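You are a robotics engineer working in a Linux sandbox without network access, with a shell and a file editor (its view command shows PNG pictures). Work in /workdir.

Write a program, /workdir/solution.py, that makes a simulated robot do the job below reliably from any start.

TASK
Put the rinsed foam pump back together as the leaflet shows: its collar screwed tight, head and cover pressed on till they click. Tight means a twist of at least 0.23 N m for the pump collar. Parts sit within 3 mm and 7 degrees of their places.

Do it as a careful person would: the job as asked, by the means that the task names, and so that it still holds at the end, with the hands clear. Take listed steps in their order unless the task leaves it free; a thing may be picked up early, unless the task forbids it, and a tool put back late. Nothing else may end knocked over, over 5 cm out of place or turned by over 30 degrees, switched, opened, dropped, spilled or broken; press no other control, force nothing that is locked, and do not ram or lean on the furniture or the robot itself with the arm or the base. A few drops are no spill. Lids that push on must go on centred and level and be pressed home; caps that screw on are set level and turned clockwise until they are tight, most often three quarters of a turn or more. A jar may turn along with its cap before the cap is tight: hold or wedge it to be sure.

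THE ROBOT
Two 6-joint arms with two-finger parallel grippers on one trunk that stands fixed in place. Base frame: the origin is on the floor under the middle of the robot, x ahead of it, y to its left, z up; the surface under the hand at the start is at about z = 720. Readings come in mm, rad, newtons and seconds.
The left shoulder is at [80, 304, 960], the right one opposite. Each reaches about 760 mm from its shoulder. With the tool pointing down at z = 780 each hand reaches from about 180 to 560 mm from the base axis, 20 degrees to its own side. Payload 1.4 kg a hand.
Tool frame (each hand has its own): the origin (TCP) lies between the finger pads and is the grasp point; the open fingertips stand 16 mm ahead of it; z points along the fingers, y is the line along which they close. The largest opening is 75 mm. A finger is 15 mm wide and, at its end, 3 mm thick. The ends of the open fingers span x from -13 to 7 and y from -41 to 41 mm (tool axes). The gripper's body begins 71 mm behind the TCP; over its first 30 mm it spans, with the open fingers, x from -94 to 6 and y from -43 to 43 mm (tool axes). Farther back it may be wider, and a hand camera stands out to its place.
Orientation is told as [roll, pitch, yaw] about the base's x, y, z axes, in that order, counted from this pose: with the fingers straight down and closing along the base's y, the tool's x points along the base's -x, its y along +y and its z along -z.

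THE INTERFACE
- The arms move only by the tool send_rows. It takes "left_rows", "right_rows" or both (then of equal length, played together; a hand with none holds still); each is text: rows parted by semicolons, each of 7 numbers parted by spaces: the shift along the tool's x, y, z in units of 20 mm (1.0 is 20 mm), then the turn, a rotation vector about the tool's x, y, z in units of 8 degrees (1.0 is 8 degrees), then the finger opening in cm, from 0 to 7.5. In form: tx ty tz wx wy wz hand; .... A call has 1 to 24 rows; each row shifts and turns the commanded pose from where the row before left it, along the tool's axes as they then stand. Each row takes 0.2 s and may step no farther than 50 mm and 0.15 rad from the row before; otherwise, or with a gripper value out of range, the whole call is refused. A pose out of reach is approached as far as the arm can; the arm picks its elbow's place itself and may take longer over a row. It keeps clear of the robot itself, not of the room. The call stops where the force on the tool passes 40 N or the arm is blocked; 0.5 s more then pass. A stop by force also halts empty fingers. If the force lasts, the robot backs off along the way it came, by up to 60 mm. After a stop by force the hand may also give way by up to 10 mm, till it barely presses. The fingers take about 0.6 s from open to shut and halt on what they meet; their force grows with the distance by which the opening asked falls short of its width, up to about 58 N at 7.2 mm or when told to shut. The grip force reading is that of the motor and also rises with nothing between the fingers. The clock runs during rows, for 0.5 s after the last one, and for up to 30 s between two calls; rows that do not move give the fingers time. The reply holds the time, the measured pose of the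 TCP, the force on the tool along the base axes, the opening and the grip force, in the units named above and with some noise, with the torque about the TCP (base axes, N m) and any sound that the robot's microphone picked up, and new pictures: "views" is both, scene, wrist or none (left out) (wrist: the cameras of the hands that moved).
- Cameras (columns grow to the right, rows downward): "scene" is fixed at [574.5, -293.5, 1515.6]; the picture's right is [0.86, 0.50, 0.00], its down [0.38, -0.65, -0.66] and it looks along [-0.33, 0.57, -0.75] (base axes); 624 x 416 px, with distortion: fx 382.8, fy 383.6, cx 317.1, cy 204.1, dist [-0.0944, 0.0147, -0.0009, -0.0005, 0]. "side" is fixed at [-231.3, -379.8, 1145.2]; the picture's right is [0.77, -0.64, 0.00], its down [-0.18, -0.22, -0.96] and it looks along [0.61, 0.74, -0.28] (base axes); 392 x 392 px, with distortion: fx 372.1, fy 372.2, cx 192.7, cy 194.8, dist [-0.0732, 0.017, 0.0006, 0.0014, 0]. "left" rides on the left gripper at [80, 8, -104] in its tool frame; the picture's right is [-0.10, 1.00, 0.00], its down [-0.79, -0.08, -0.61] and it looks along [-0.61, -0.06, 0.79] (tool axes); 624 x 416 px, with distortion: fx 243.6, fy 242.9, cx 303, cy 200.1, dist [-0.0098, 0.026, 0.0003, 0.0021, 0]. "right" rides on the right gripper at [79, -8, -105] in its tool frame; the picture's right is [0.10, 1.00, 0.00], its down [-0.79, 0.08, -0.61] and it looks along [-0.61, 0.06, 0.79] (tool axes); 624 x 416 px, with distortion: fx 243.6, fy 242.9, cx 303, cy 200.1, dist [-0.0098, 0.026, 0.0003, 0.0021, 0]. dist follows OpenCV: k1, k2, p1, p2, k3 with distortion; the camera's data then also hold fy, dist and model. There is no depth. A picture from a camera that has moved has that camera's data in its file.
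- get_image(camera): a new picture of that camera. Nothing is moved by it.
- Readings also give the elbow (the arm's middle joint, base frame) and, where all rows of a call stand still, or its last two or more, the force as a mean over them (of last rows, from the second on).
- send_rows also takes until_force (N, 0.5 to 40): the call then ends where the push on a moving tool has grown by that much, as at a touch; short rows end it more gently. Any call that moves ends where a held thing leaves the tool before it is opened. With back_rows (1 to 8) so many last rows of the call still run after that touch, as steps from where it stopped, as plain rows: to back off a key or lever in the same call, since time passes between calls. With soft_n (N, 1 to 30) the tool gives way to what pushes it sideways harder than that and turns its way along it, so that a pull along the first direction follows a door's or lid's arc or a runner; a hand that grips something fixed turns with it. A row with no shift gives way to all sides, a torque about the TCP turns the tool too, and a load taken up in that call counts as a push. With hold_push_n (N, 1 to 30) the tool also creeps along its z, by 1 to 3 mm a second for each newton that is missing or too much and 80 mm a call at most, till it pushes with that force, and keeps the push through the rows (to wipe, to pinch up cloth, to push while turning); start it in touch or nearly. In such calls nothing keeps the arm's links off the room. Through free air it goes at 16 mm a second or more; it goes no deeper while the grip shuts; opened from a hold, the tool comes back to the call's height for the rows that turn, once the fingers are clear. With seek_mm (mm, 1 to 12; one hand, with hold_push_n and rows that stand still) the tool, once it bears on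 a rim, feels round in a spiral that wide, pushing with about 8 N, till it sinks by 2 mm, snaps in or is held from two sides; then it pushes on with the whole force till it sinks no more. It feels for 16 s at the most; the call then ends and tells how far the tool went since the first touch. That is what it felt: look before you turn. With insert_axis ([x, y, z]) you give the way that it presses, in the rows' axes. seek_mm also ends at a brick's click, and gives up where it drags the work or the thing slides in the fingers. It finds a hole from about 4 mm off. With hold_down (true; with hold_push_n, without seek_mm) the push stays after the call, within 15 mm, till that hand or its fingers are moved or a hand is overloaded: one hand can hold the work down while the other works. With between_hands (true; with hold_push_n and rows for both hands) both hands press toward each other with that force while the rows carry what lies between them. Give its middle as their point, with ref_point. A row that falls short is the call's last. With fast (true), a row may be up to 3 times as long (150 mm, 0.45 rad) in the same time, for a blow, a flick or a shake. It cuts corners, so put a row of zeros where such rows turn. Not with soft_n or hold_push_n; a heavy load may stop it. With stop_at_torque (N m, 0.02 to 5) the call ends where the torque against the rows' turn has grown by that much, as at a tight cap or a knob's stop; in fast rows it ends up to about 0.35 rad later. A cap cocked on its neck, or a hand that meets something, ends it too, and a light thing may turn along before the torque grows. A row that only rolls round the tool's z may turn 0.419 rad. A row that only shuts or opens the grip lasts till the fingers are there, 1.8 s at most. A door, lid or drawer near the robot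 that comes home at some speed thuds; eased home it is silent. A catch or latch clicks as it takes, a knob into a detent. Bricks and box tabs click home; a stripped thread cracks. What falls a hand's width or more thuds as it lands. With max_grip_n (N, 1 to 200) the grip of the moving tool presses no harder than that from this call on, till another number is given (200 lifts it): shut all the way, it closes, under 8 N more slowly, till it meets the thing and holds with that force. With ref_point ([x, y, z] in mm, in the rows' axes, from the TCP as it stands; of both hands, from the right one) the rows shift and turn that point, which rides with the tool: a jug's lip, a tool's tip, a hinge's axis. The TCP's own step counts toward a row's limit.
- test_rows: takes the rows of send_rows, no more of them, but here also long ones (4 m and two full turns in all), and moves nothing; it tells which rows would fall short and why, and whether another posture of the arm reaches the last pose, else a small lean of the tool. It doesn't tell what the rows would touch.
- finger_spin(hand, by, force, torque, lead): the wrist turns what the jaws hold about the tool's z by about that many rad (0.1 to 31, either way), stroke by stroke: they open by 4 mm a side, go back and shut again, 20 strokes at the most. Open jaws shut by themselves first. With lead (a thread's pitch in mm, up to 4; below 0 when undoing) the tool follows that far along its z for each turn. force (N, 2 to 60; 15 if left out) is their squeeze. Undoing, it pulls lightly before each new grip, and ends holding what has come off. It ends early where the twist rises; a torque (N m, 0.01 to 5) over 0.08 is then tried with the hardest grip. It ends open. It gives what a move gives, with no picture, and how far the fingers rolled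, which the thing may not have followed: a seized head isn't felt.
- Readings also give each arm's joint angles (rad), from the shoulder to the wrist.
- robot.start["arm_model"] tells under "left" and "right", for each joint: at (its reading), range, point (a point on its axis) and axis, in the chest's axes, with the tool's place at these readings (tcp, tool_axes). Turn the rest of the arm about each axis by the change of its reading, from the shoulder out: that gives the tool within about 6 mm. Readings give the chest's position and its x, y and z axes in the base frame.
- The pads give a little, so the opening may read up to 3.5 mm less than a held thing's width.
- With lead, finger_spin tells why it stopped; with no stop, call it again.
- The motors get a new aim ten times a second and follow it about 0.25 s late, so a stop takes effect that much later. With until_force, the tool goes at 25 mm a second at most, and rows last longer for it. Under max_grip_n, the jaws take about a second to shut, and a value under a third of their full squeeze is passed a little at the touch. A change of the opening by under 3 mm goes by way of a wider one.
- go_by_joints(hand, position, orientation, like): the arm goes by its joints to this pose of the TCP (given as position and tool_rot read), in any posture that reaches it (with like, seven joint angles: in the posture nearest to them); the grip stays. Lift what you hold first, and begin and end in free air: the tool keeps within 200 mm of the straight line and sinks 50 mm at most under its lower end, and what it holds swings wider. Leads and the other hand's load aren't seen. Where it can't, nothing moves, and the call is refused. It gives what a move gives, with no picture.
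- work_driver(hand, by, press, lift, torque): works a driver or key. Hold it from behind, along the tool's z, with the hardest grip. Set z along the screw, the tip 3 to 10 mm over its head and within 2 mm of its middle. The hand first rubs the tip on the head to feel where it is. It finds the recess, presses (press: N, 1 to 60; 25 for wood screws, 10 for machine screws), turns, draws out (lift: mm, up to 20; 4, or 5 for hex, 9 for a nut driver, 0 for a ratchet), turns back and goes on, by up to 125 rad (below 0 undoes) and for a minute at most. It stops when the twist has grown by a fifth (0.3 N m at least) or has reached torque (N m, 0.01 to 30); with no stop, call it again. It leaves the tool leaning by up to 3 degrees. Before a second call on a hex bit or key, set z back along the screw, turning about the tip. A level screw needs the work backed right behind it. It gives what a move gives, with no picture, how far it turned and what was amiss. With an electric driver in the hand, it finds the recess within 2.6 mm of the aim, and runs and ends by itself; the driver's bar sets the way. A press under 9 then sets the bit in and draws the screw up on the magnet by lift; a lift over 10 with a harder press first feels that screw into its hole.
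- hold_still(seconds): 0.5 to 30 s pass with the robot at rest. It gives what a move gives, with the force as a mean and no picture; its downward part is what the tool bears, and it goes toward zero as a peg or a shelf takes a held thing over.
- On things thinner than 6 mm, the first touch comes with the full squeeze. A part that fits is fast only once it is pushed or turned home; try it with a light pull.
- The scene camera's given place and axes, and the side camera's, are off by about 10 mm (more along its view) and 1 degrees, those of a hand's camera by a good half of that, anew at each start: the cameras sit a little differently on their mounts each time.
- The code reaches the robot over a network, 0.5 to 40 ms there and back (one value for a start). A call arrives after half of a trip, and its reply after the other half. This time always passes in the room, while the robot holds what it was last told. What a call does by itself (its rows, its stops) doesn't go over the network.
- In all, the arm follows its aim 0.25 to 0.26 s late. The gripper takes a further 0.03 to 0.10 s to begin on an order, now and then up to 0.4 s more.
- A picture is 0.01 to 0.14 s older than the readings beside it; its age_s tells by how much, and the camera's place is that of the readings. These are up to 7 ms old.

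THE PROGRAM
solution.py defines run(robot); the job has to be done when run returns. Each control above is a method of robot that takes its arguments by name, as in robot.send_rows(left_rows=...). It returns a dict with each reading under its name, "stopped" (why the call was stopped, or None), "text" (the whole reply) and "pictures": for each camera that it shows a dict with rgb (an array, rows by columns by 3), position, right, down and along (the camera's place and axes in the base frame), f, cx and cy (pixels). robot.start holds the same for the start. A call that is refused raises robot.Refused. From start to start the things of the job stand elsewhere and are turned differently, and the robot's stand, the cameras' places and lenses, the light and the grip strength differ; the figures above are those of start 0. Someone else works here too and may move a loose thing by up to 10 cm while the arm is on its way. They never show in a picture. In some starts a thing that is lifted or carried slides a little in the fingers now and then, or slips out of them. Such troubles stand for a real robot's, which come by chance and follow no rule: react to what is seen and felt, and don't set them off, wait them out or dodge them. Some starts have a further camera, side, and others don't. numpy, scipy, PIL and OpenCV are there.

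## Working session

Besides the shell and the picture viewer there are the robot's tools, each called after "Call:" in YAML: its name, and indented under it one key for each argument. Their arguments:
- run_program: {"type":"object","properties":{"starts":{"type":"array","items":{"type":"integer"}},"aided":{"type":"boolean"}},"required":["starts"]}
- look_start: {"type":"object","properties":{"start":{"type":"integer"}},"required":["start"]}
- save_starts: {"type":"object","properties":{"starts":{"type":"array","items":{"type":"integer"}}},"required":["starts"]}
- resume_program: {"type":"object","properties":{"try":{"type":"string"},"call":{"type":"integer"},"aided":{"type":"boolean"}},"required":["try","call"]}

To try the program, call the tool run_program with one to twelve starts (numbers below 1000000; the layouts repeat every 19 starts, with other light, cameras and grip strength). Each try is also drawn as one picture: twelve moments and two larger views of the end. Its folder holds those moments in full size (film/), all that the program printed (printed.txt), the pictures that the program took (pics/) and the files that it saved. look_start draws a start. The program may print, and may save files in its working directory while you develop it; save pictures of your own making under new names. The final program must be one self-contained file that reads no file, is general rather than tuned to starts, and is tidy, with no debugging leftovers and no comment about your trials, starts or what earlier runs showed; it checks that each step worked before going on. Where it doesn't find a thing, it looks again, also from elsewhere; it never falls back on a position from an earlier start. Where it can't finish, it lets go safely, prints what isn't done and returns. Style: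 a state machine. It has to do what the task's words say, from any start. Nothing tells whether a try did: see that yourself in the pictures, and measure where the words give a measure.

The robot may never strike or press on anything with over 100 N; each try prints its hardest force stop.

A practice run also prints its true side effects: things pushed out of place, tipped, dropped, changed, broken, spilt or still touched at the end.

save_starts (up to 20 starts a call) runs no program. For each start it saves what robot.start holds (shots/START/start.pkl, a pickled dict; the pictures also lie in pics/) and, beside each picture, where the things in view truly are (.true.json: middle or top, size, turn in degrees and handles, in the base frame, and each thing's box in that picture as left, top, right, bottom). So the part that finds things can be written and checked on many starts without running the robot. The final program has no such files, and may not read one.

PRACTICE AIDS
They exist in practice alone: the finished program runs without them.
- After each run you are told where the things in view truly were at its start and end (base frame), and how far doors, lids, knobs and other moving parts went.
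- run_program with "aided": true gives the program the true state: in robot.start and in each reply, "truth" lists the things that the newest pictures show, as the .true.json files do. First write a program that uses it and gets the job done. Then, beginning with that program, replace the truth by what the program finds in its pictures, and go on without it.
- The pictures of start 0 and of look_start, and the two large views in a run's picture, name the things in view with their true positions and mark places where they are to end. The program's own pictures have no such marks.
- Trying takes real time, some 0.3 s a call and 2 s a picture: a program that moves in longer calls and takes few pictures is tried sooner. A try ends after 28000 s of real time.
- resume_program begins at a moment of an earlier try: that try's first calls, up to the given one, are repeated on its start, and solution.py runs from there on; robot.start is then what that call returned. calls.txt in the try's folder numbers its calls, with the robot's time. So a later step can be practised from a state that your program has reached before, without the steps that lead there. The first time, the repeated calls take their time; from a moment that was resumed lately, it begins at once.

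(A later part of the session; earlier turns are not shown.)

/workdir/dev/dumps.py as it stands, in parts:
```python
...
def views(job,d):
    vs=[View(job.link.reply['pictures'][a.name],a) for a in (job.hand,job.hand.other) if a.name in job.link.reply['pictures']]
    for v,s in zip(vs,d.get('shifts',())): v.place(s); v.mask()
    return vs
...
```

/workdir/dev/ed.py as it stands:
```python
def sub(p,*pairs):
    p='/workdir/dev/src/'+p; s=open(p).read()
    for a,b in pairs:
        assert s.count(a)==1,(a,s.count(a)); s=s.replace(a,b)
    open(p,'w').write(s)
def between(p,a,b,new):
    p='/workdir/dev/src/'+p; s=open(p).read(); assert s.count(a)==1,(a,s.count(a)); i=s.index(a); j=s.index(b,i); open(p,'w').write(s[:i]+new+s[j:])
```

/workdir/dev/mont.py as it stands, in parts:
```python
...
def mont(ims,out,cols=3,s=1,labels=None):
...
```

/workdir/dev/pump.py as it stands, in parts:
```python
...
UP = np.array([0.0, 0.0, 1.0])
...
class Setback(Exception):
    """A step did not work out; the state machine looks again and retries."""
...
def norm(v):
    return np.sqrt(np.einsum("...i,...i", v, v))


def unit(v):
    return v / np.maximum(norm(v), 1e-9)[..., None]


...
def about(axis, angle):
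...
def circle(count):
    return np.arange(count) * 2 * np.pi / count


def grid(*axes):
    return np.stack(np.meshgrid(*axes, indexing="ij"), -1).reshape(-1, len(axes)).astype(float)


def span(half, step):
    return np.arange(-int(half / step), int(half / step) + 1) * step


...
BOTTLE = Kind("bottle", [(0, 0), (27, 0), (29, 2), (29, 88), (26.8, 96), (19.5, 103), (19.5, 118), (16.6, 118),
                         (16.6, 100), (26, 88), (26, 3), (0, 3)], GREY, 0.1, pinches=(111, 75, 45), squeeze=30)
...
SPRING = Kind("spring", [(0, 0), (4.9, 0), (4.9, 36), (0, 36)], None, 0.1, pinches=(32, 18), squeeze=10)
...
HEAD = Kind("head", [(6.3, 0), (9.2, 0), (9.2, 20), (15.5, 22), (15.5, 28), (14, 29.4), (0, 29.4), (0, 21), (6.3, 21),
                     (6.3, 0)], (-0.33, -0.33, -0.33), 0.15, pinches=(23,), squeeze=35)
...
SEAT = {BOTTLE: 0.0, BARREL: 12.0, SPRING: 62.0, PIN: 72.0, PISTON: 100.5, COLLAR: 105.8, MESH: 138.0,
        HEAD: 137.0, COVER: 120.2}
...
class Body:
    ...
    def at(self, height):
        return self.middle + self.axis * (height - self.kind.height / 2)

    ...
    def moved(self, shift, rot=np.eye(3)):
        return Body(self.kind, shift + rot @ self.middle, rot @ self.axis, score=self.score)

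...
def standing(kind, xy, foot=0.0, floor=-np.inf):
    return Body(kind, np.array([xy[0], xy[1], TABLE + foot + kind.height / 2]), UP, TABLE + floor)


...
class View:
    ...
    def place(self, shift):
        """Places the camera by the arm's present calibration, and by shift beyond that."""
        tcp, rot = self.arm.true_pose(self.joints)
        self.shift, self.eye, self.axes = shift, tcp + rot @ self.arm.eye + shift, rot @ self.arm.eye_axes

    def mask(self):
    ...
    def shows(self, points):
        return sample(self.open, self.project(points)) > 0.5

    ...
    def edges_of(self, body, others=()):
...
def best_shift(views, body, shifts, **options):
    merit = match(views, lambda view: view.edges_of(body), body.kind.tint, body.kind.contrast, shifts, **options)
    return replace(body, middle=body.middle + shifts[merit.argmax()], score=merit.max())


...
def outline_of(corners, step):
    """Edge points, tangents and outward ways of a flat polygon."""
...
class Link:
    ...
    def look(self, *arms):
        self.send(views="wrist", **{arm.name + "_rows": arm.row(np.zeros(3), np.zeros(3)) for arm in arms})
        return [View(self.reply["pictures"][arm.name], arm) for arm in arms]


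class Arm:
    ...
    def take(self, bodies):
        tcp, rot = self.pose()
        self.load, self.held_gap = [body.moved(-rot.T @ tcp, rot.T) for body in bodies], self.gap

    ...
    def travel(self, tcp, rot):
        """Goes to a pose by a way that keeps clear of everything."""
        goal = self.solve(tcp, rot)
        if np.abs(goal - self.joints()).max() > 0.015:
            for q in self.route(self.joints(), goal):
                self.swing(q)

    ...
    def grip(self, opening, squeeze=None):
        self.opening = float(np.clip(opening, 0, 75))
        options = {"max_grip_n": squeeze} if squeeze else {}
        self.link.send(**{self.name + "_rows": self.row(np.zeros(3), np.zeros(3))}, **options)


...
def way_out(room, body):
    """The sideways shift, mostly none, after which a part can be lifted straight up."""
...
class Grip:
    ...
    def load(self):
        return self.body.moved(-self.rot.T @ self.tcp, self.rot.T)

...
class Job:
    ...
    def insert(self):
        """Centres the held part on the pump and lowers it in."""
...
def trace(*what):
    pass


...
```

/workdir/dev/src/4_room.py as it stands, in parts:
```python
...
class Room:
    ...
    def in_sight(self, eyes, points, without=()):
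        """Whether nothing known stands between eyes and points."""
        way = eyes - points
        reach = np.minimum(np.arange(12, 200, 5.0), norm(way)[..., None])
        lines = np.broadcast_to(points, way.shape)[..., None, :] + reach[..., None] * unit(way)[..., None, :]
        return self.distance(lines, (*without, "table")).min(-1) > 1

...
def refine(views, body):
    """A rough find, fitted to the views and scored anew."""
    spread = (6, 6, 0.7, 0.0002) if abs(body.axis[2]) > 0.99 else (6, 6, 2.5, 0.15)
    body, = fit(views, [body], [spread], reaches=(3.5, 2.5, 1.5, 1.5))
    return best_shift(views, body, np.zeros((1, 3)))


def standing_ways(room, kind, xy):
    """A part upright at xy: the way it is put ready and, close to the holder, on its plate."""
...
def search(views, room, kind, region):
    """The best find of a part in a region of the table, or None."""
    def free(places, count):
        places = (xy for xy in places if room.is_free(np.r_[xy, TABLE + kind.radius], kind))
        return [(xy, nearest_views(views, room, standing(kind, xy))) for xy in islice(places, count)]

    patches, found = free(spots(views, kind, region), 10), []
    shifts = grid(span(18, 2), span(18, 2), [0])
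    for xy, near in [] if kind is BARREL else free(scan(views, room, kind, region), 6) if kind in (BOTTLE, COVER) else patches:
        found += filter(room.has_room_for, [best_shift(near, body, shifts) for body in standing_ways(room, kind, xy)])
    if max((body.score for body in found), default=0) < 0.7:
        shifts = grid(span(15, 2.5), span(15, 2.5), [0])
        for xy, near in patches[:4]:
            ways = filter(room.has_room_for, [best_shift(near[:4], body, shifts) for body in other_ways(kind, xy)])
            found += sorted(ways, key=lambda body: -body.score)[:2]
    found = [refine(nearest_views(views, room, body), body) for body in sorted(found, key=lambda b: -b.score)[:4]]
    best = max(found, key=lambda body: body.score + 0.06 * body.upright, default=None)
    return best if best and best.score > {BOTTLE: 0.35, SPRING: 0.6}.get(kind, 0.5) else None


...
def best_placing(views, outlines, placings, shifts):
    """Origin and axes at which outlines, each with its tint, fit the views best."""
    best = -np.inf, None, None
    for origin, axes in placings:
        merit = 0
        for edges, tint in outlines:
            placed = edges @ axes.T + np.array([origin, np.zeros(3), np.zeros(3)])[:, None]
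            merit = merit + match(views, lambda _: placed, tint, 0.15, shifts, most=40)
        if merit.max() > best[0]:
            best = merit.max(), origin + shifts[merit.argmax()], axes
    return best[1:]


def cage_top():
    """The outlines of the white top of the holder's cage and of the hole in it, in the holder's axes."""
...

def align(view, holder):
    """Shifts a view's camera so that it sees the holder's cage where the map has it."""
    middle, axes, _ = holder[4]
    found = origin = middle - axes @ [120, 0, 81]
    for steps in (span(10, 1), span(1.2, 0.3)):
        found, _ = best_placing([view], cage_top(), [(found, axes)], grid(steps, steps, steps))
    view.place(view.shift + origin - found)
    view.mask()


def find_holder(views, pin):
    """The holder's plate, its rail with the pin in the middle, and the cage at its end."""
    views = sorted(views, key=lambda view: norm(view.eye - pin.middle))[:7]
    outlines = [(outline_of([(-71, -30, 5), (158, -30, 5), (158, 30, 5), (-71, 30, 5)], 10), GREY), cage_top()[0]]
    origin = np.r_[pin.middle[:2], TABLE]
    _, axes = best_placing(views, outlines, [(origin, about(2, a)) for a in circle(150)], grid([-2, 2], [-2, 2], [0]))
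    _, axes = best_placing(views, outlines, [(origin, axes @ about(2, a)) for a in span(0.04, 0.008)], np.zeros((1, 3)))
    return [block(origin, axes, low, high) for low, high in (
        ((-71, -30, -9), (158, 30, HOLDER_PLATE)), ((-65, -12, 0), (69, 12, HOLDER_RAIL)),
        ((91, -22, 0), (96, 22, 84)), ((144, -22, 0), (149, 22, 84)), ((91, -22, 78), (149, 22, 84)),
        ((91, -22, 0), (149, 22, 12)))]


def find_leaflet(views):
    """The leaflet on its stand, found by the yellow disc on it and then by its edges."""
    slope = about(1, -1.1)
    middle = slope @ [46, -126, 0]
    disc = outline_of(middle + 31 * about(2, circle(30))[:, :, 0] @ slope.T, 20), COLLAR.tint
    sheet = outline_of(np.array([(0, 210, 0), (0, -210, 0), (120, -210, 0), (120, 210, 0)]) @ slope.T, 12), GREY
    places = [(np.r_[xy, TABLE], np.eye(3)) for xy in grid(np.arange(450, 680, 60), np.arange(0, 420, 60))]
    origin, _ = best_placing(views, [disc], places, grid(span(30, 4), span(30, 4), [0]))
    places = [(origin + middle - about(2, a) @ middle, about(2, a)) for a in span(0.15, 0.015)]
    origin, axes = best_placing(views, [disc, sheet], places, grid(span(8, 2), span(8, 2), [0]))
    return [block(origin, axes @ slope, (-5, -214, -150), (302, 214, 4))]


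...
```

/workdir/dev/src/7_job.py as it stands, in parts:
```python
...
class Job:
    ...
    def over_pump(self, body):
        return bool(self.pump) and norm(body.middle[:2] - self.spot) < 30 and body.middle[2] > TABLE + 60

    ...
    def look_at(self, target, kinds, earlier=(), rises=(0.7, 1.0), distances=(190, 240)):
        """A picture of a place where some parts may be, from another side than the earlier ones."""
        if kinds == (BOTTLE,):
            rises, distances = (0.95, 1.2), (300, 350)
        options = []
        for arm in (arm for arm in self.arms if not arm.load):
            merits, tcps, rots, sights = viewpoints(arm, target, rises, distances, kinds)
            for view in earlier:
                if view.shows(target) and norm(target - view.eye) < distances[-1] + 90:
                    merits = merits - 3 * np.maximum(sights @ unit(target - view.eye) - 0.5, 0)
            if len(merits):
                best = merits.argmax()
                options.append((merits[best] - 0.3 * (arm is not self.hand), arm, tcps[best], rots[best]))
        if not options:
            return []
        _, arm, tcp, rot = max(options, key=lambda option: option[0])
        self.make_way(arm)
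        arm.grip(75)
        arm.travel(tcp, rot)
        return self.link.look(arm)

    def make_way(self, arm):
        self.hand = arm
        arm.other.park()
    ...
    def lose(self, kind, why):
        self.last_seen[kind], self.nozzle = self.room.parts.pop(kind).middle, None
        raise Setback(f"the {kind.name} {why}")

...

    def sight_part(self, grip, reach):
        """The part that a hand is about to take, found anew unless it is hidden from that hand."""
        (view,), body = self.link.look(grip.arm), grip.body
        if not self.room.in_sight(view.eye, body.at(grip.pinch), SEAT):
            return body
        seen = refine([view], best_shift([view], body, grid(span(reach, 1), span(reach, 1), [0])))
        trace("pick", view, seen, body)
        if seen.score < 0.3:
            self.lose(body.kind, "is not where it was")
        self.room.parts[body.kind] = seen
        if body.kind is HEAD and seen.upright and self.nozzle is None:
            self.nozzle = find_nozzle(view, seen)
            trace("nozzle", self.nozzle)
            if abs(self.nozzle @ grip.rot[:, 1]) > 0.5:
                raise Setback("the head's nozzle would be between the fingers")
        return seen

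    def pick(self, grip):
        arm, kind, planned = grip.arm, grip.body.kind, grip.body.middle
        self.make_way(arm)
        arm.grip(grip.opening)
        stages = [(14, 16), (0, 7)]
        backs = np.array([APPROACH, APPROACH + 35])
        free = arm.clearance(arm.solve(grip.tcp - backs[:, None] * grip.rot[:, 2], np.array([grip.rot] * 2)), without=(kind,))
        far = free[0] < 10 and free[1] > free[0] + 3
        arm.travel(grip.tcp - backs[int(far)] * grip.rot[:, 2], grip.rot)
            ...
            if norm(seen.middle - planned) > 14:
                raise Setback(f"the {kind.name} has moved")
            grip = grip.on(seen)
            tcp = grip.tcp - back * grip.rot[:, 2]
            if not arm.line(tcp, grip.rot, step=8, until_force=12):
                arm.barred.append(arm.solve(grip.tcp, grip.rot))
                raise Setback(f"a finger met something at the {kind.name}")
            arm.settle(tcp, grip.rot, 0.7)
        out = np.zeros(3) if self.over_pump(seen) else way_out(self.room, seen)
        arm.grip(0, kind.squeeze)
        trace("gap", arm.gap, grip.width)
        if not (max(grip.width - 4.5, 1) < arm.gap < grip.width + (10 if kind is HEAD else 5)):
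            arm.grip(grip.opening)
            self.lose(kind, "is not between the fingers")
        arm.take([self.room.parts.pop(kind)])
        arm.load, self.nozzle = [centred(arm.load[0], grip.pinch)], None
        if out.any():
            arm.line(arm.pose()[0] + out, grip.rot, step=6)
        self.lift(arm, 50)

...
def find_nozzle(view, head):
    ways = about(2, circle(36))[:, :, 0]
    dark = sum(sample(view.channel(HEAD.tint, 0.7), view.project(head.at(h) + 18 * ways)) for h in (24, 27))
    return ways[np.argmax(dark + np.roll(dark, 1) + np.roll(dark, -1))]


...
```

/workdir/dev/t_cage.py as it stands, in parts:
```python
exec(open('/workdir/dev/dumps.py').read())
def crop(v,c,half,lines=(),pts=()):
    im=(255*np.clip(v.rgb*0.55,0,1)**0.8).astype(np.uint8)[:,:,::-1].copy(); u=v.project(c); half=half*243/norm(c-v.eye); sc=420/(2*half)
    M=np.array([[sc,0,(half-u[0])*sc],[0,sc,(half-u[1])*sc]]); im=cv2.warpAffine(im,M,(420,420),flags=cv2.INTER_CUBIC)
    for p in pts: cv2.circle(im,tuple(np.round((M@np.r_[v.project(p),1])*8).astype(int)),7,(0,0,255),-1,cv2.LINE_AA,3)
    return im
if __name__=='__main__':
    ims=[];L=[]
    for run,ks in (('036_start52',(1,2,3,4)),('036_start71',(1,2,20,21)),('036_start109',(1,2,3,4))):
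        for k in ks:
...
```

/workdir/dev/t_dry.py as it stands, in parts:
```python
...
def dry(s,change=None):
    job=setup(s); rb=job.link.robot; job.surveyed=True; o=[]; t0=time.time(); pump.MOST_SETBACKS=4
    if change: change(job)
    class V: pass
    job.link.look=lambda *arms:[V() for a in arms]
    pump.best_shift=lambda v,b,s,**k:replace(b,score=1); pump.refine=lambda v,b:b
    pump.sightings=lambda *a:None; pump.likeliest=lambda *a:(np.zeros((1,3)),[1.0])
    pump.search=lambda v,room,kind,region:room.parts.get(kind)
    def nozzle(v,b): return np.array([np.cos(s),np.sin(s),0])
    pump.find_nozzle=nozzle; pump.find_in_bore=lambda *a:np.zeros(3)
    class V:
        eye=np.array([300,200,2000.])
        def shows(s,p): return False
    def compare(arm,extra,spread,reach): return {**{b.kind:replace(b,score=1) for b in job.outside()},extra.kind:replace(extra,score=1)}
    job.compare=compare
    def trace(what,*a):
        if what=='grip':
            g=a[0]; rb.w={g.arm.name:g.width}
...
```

```bash
cd /workdir; ls runs | tail -30; cat runs/036_start14/log.txt | cut -c1-200 | head -60
```

```text
029_start21
029_start43
030_start17
030_start2
031_start2
032_start0
032_start1
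032_start11
032_start15
032_start2
032_start3
032_start5
032_start7
033_start0
033_start15
033_start7
034_start0
034_start1
034_start15
034_start2
034_start3
034_start5
034_start7
035_start14
036_start109
036_start14
036_start33
036_start52
036_start71
036_start90
SURVEY bottle call0 real2 sim0
  002 study(2) [529.  380.7 743. ] s0.70 tilt0 T[ 8.  -0.3  0. ] 0
FETCH spring call43 real242 sim103
setback: the spring cannot be gripped where it seems to be
RECOVER spring call43 real245 sim103
  003 hunt spring at [550. 380.] None T [521. 381. 743.]
  004 hunt spring at [530. 420.] None T [521. 381. 743.]
  005 hunt spring at [510. 340.] None T [521. 381. 743.]
  006 hunt spring at [450. 440.] None T [521. 381. 743.]
  007 hunt spring at [410. 380.] None T [521. 381. 743.]
  008 hunt spring at [530. 380.] [532.6 378.5 743. ] s0.60 tilt0 T[11.6 -2.5 -0. ] 0 T [521. 381. 743.]
  010 study(2) None
  011 hunt spring at [450. 380.] None T [521. 381. 743.]
  012 hunt spring at [370. 440.] None T [521. 381. 743.]
  013 hunt spring at [550.  80.] None T [521. 381. 743.]
  014 hunt spring at [350. 120.] None T [521. 381. 743.]
  015 hunt spring at [230. 100.] None T [521. 381. 743.]
  016 hunt spring at [230. -60.] None T [521. 381. 743.]
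  017 hunt spring at [470.  80.] None T [521. 381. 743.]
  018 hunt spring at [490. 480.] None T [521. 381. 743.]
  018 hunt spring at [330. 220.] None T [521. 381. 743.]
  019 hunt spring at [270.  20.] None T [521. 381. 743.]
setback: the spring is nowhere to be seen
RECOVER spring call111 real455 sim271
CHECK spring call113 real459 sim277
  020_seen_barrel l d[2.5 1.7 0.2] s1.23 tilt80 T[13.7 -1.1  0.4] 81
  bore 0.0 447.25
  020_peer_spring PEER None T[-179.5 -176.6   57. ] 0
setback: the spring is not on the pump
RECOVER spring call118 real472 sim288
  020 hunt spring at [330. 200.] None T [521. 381. 743.]
  021 hunt spring at [370. 220.] [533.4 375.6 738. ] s0.61 tilt0 T[12.4 -5.4 -5. ] 0 T [521. 381. 743.]
  023 study(2) None
  024 hunt spring at [330. 240.] None T [521. 381. 743.]
  025 hunt spring at [350. 160.] None T [521. 381. 743.]
  026 hunt spring at [290. 300.] [415.  426.2 724.9] s0.64 tilt95 T[-106.    45.2  -18.1] 0 T [521. 381. 743.]
  028 study(2) None
  028 hunt spring at [330. 200.] None T [521. 381. 743.]
  029 hunt spring at [290. 200.] None T [521. 381. 743.]
  030 hunt spring at [410. 260.] None T [521. 381. 743.]
  031 hunt spring at [290. 140.] None T [521. 381. 743.]
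  031 hunt spring at [330. 200.] None T [521. 381. 743.]
  032 hunt spring at [270.  60.] None T [521. 381. 743.]
  033 hunt spring at [370. 220.] None T [521. 381. 743.]
  033 hunt spring at [330. 200.] None T [521. 381. 743.]
  034 hunt spring at [270.  20.] None T [521. 381. 743.]
  035 hunt spring at [570. -60.] None T [521. 381. 743.]
  035 hunt spring at [330. 200.] None T [521. 381. 743.]
setback: the spring is nowhere to be seen
GIVE_UP spring call187 real671 sim440
Not done: the spring is not fitted; the pin is not fitted; the piston is not fitted; the collar is not fitted; the mesh is not fitted; the head is not fitted; the cover is not fitted; the collar is no
END calls 189 pics 51 real 677 cpu 138 setbacks 6 MB 325
```

```bash
cd /workdir/dev; cat > /tmp/e.py <<'EOF'
from ed import *
sub('4_room.py',
('''    """Origin and axes at which outlines, each with its tint, fit the views best."""''','''    """Merit, origin and axes at which outlines, each with its tint, fit the views best."""'''),
('''    return best[1:]


def cage_top''','''    return best


def cage_top'''),
('''    _, axes = best_placing(views, outlines, [(origin, about(2, a)) for a in circle(150)], grid([-2, 2], [-2, 2], [0]))
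    _, axes = best_placing(views, outlines, [(origin, axes @ about(2, a)) for a in span(0.04, 0.008)], np.zeros((1, 3)))
''','''    axes = best_placing(views, outlines, [(origin, about(2, a)) for a in circle(150)], grid([-2, 2], [-2, 2], [0]))[2]
    axes = best_placing(views, outlines, [(origin, axes @ about(2, a)) for a in span(0.04, 0.008)], np.zeros((1, 3)))[2]
'''),
('''    origin, _ = best_placing(views, [disc], places, grid(span(30, 4), span(30, 4), [0]))''','''    origin = best_placing(views, [disc], places, grid(span(30, 4), span(30, 4), [0]))[1]'''),
('''    origin, axes = best_placing(views, [disc, sheet]''','''    _, origin, axes = best_placing(views, [disc, sheet]'''))
between('4_room.py','def align(view, holder):','def find_holder','''def align(view, holder, point):
    """Shifts a view's camera so that it sees the holder's cage where the map has it, if point is beside that."""
    middle, axes, _ = holder[4]
    if norm((point - middle)[:2]) > 60:
        return
    found = origin = middle - axes @ [120, 0, 81]
    for steps in (span(13, 1), span(1.2, 0.3)):
        merit, found, _ = best_placing([view], cage_top(), [(found, axes)], grid(steps, steps, steps))
    trace("align", merit, origin - found)
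    if merit > 0.8:
        view.place(view.shift + origin - found)
        view.mask()


''')
EOF
PYTHONPATH=. python3 /tmp/e.py; sh build.sh
cat > t_al.py <<'EOF'
import os; os.environ['OMP_NUM_THREADS']=os.environ['OPENBLAS_NUM_THREADS']='1'
from t_cage import *; import re
out=[]
pump.trace=lambda w,*a: out.append(a)
ims=[];L=[]
for run in ('036_start33','036_start52','036_start71','036_start90','036_start109','036_start14'):
    for f in sorted(glob.glob('/workdir/runs/%s/ov/*.pkl'%run))[:5]:
        job,d=load(run,f); vs=views(job,d)
        if len(vs)!=1: continue
        v=vs[0]; H=job.room.blocks['holder']; m,ax,h=H[4]; o=m-ax@[120,0,81]
        if not v.shows(m) or norm(v.eye-m)>260: continue
        align(v,H,m); print(run,d['name'],'dist%.0f'%norm(v.eye-m),'%.2f'%out[-1][0],out[-1][1],'sight',unit(m-v.eye))
        pts=np.vstack([e[0][0] for e in cage_top()])@ax.T+o
        ims.append(cv2.resize(crop(v,m-25*UP+15*ax[:,0],75,pts=pts),(300,300),interpolation=cv2.INTER_AREA)); L.append('%s %s %.2f'%(run[9:],d['name'],out[-1][0]))
mont(ims[:24],'/tmp/m.png',6,1,L)
EOF
python3 t_al.py
```

```text
036_start33 001 dist147 1.36 [ 0.7 -0.6 -5.7] sight [ 0.2  0.9 -0.3]
036_start33 002 dist127 1.51 [-1.  -2.3 -7. ] sight [-0.1 -0.7 -0.7]
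036_start33 003 dist108 1.42 [ 0.7  0.7 -5.4] sight [ 0.4  0.4 -0.8]
036_start33 004 dist130 1.51 [ 1.6 -2.2 -6.9] sight [ 0.2 -0.7 -0.7]
036_start33 005 dist192 1.26 [-0.3 -0.2 -5.4] sight [ 0.2  0.9 -0.3]
036_start52 001 dist145 1.39 [ 0.6 -0.4 -6.3] sight [ 0.2  0.9 -0.4]
036_start52 002 dist155 1.39 [ 0.3 -1.8 -5.3] sight [-0.   1.  -0.3]
036_start52 003 dist143 1.52 [ 1.  -1.7 -7. ] sight [ 0.4  0.1 -0.9]
036_start52 004 dist122 1.51 [ 0.7 -1.  -6.4] sight [ 0.5  0.  -0.9]
036_start52 005 dist149 1.38 [ 0.3 -1.4 -6.3] sight [-0.   0.9 -0.4]
036_start71 001 dist158 1.38 [ 0.3 -7.4  1.7] sight [ 0.2  0.9 -0.4]
036_start71 002 dist131 1.51 [-0.7 -4.4 -0.1] sight [-0.1 -0.7 -0.7]
036_start71 003 dist110 1.46 [-0.7 -1.7  0.9] sight [ 0.1 -0.5 -0.9]
036_start71 004 dist191 1.46 [ 0.  -5.9  1.3] sight [ 0.3  0.9 -0.3]
036_start71 005 dist183 1.48 [ 1.7 -5.  -1.7] sight [ 0.4 -0.5 -0.7]
036_start90 001 dist144 1.35 [ 2.6  2.2 -9.3] sight [ 0.2  0.9 -0.3]
036_start90 002 dist122 1.52 [-1.7 -2.4 -9.1] sight [-0.1 -0.7 -0.7]
036_start90 003 dist99 1.45 [ 0.9  0.6 -8.2] sight [ 0.5  0.2 -0.9]
036_start90 004 dist116 1.05 [ 3.  1. -8.] sight [ 0.1  0.9 -0.4]
036_start90 005 dist194 1.25 [ 0.3  0.2 -7.3] sight [ 0.2  0.9 -0.3]
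036_start109 001 dist202 1.25 [ 2.   0.4 -4.7] sight [ 0.1  0.9 -0.4]
036_start109 002 dist128 1.51 [-1.  -4.4 -3.7] sight [-0.1 -0.7 -0.7]
036_start109 003 dist126 1.47 [ 0.3 -3.7 -3.9] sight [ 0.4  0.  -0.9]
036_start109 004 dist99 1.41 [ 1.3 -2.3 -2.9] sight [ 0.5  0.  -0.9]
036_start109 005 dist124 1.46 [ 3.7 -2.7 -3.8] sight [ 0.4  0.  -0.9]
036_start14 001 dist158 1.34 [ 1.7 -1.9 -2.7] sight [-0.   0.9 -0.3]
036_start14 002 dist126 1.52 [-0.3 -3.3 -3.3] sight [-0.1 -0.7 -0.7]
036_start14 003 dist121 1.14 [ 2.3 -0.4 -2.3] sight [ 0.4  0.8 -0.4]
036_start14 004 dist180 1.51 [ 3. -4. -5.] sight [ 0.4 -0.6 -0.7]
036_start14 005 dist203 1.15 [ 0.  -8.3 -2. ] sight [-0.1  1.  -0.3]
```

View /tmp/m.png

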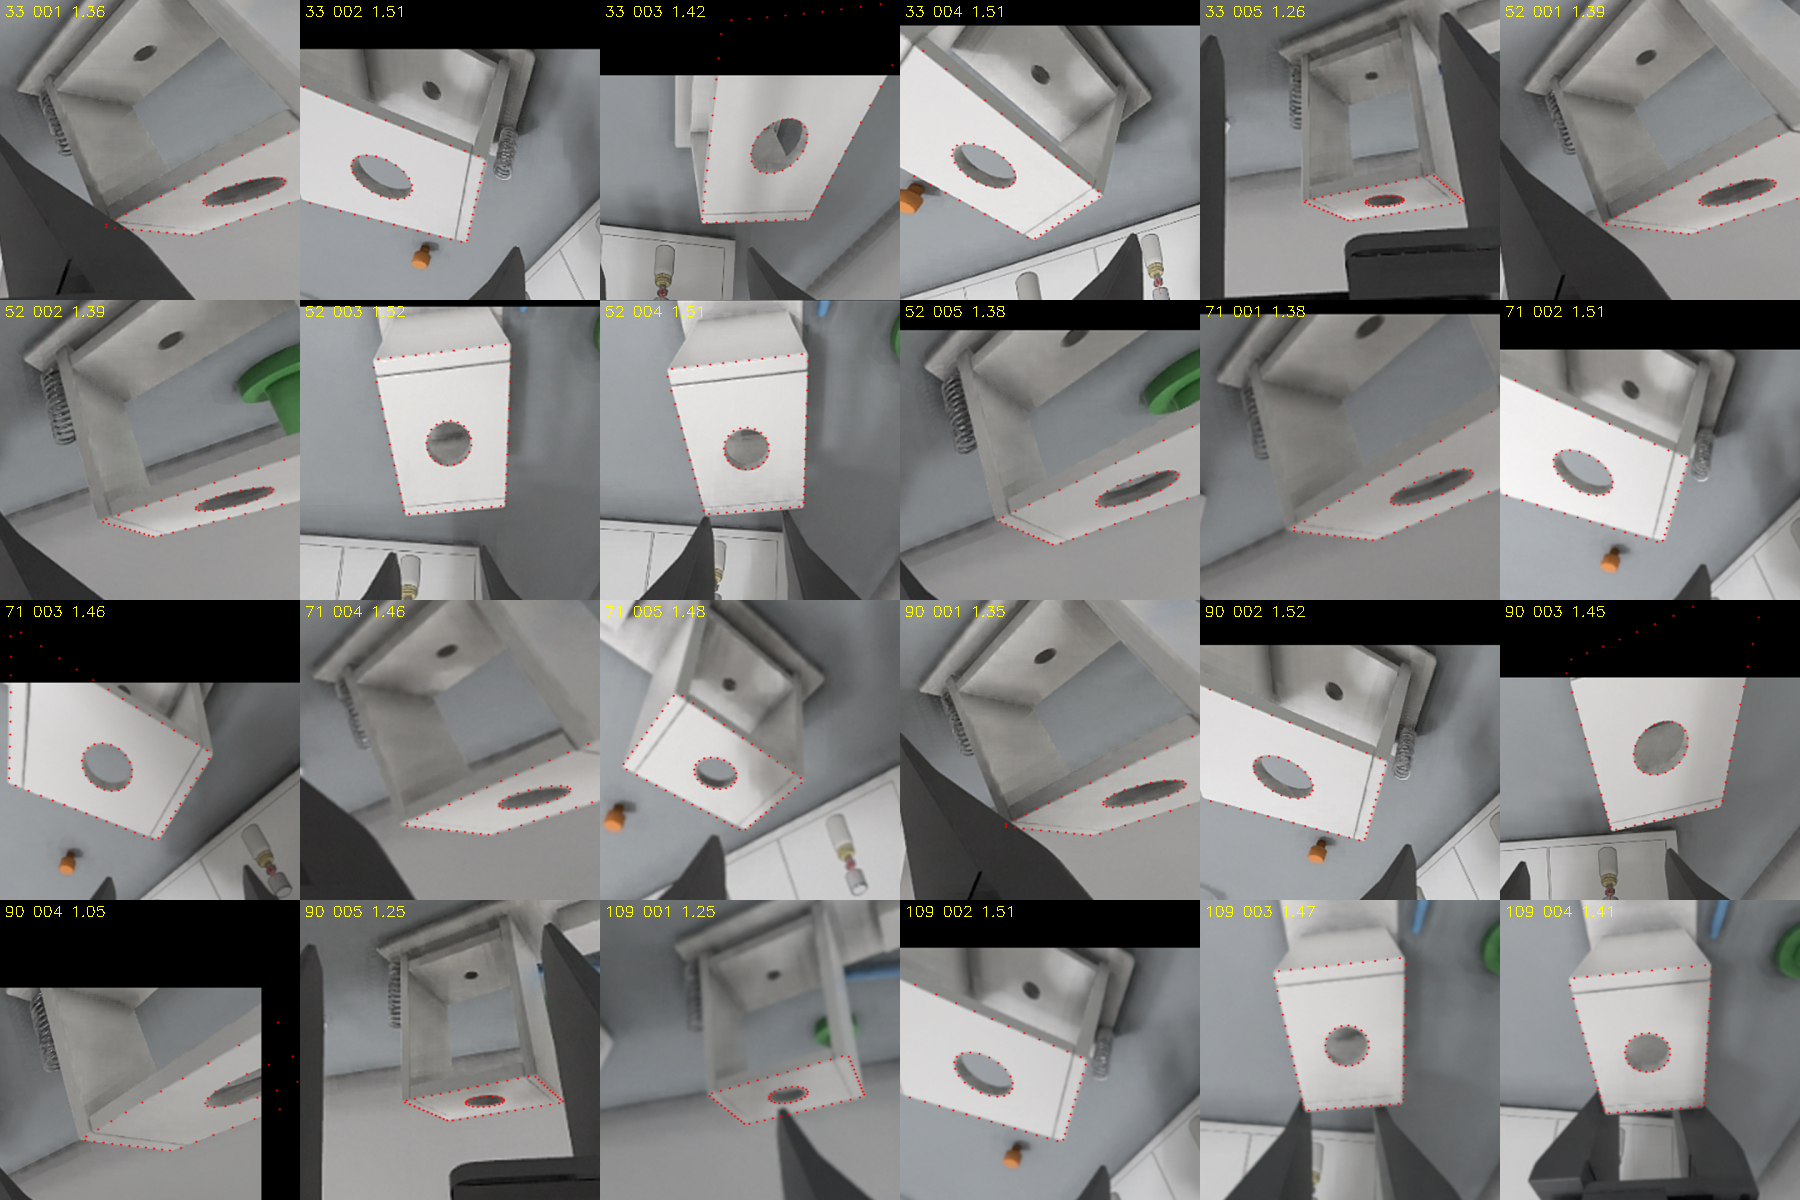

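```bash
cd /workdir/dev; cat > /tmp/t.py <<'EOF'
import os; os.environ['OMP_NUM_THREADS']=os.environ['OPENBLAS_NUM_THREADS']='1'
import sys; sys.path.insert(0,'/workdir/dev')
from t_cage import *; import re
ims=[];L=[]
for run,ks in (('036_start33',(1,2,4,5)),('036_start90',(1,2,5)),('036_start52',(2,)),('036_start71',(2,4,5)),('036_start109',(1,))):
    for k in ks:
        job,d=load(run,k); v,=views(job,d); H=job.room.blocks['holder']; m,ax,h=H[4]; o=m-ax@[120,0,81]
        align(v,H,m)
        pts=np.vstack([outline_of([(60, -30, 5), (158, -30, 5), (158, 30, 5), (60, 30, 5)], 4)[0],outline_of([(91,-22,12),(149,-22,12),(149,22,12),(91,22,12)],4)[0]])@ax.T+o
        pts=np.vstack([pts,v.edges_of(standing(SPRING,o+ax@[157,-12,0],5))[0]])
        ims.append(crop(v,o+ax@[140,0,25],48,pts=pts)); L.append('%s %s'%(run[9:],d['name']))
mont(ims[:24],'/tmp/m.png',4,1,L)
EOF
python3 /tmp/t.py
```

```text
(no output)
```

View /tmp/m.png

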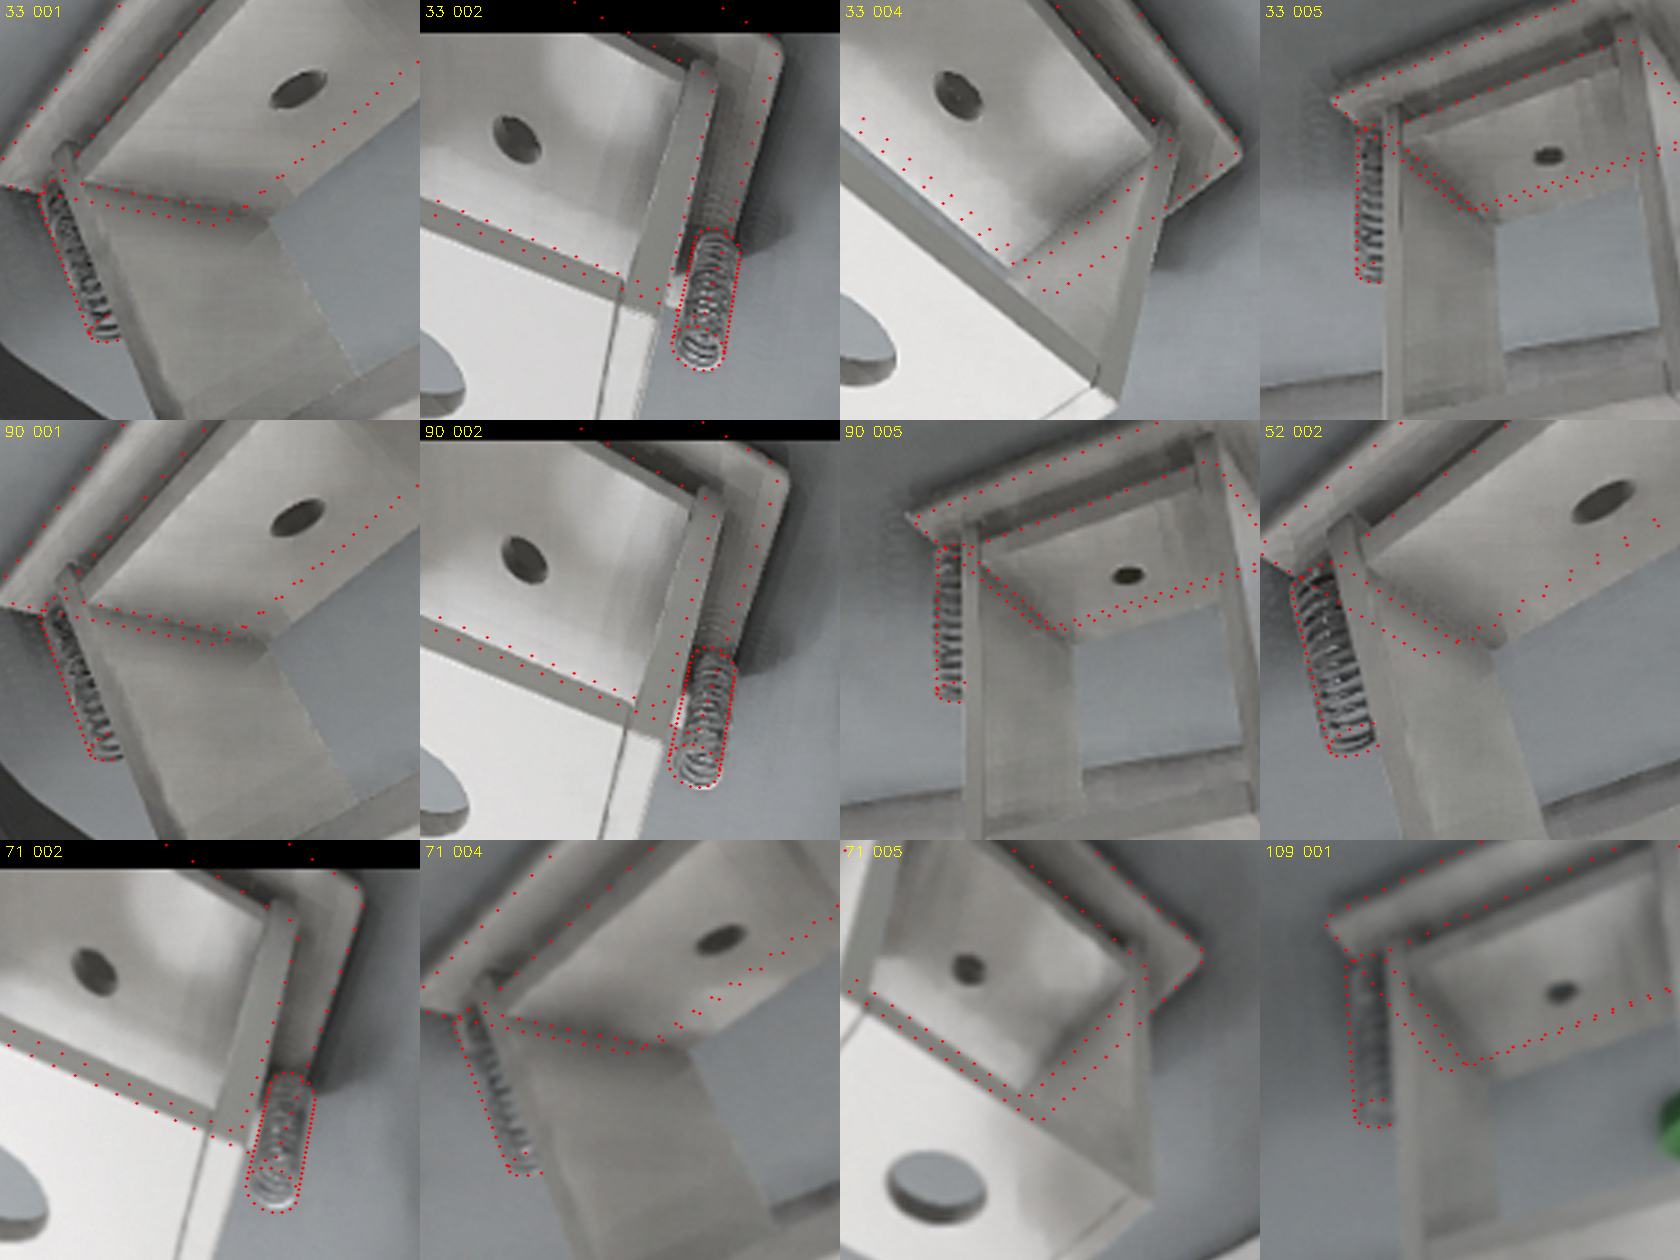

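```bash
cd /workdir/dev; cat > /tmp/e.py <<'EOF'
from ed import *
sub('4_room.py',
('''    return best if best and best.score > {BOTTLE: 0.35, SPRING: 0.6}.get(kind, 0.5) else None
''','''    least = 0.35 if kind is BOTTLE else 0.6 if best and kind is SPRING and not best.upright else 0.48
    return best if best and best.score > least else None
'''))
sub('7_job.py',
('''        arm.travel(tcp, rot)
        return self.link.look(arm)
''','''        arm.travel(tcp, rot)
        view, = self.link.look(arm)
        align(view, self.room.blocks["holder"], target)
        return [view]
'''),
('''        """The part that a hand is about to take, found anew unless it is hidden from that hand."""
        (view,), body = self.link.look(grip.arm), grip.body
        if not self.room.in_sight(view.eye, body.at(grip.pinch), SEAT):
            return body
''','''        """The part that a hand is about to take, found anew, or placed by the cage that hides it."""
        (view,), body = self.link.look(grip.arm), self.room.parts[grip.body.kind]
        if not self.room.in_sight(view.eye, body.at(grip.pinch), SEAT):
            align(view, self.room.blocks["holder"], body.middle)
            return body.moved(-view.shift)
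'''),
('''        arm.take([self.room.parts.pop(kind)])
        arm.load, self.nozzle''','''        del self.room.parts[kind]
        arm.take([seen])
        arm.load, self.nozzle'''))
EOF
grep -n "grip.body" src/7_job.py; sed -n '/def best_grip/,/return best/p' src/6_plans.py | head -8
```

```text
334:        (view,), body = self.link.look(grip.arm), grip.body
350:        arm, kind, planned = grip.arm, grip.body.kind, grip.body.middle
def best_grip(arms, body, pinches, goals, rise, nozzle=None):
    """The best grip that leads to one of the goals (pairs of merit and Body), and that goal.

    Narrower openings and grips beside the part's middle are tried where the room is tight.
    """
    best = -np.inf, None, None
    ends = [body] + [replace(body, axis=-body.axis)] * (body.kind is SPRING and not body.upright)
    for play, aside, cost in ((22, 0, 0.0), (22, -3, 0.3), (11, 0, 0.5), (11, -3, 0.8), (11, 3, 0.9)):
```

```bash
cd /workdir/dev; cat > /tmp/e.py <<'EOF'
from ed import *
sub('4_room.py',
('''    return best if best and best.score > {BOTTLE: 0.35, SPRING: 0.6}.get(kind, 0.5) else None
''','''    least = 0.35 if kind is BOTTLE else 0.6 if best and kind is SPRING and not best.upright else 0.48
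    return best if best and best.score > least else None
'''))
sub('7_job.py',
('''        arm.travel(tcp, rot)
        return self.link.look(arm)
''','''        arm.travel(tcp, rot)
        view, = self.link.look(arm)
        align(view, self.room.blocks["holder"], target)
        return [view]
'''),
('''        out = np.zeros(3) if self.over_pump(seen) else way_out(self.room, seen)
''','''        out = np.zeros(3) if self.over_pump(seen) else way_out(self.room, self.room.parts[kind])
'''),
('''        arm.take([self.room.parts.pop(kind)])
        arm.load, self.nozzle''','''        del self.room.parts[kind]
        arm.take([seen])
        arm.load, self.nozzle'''))
between('7_job.py','    def sight_part','    def pick','''    def sight_part(self, grip, reach):
        """The part that a hand is about to take, found anew, or placed by the cage that hides it."""
        view, = self.link.look(grip.arm)
        kind = grip.body.kind
        body = replace(grip.body, middle=self.room.parts[kind].middle)
        align(view, self.room.blocks["holder"], body.middle)
        if self.room.in_sight(view.eye, body.at(grip.pinch), SEAT):
            body = refine([view], best_shift([view], body, grid(span(reach, 1), span(reach, 1), [0])))
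            trace("pick", view, body, self.room.parts[kind])
            if body.score < 0.3:
                self.lose(kind, "is not where it was")
            self.room.parts[kind] = body
        if kind is HEAD and body.upright and self.nozzle is None:
            self.nozzle = find_nozzle(view, body)
            trace("nozzle", self.nozzle)
            if abs(self.nozzle @ grip.rot[:, 1]) > 0.5:
                raise Setback("the head's nozzle would be between the fingers")
        return body.moved(-view.shift)

''')
EOF
PYTHONPATH=. python3 /tmp/e.py; sh build.sh; grep -n "grip p\|grip l\|grip r" ../runs/036*/log.txt | cut -c1-150 | head -20
sed -i "s/        def shows(s,p): return False/        shift=np.zeros(3)\n        def shows(s,p): return False/; s/pump.find_nozzle=nozzle;/pump.find_nozzle=nozzle; pump.align=lambda *a:None;/" t_dry.py; OMP_NUM_THREADS=1 python3 t_dry.py 14
```

```text
../runs/036_start109/log.txt:4:  grip l pinch32 play22 aside0 lean0.00 m-2.0 
../runs/036_start33/log.txt:17:  grip l pinch32 play22 aside-3 lean0.15 m-1.7 
../runs/036_start52/log.txt:4:  grip l pinch32 play22 aside-3 lean0.15 m-1.7 
../runs/036_start52/log.txt:10:  grip l pinch32 play11 aside3 lean0.00 m-3.2 
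../runs/036_start71/log.txt:21:  grip l pinch32 play22 aside-3 lean0.00 m-2.1 
../runs/036_start90/log.txt:22:  grip l pinch32 play22 aside-3 lean0.15 m-2.2 
14 spr:l p32 o22 a0 l0.0 m-1.8 | N OK calls 343 t33
```

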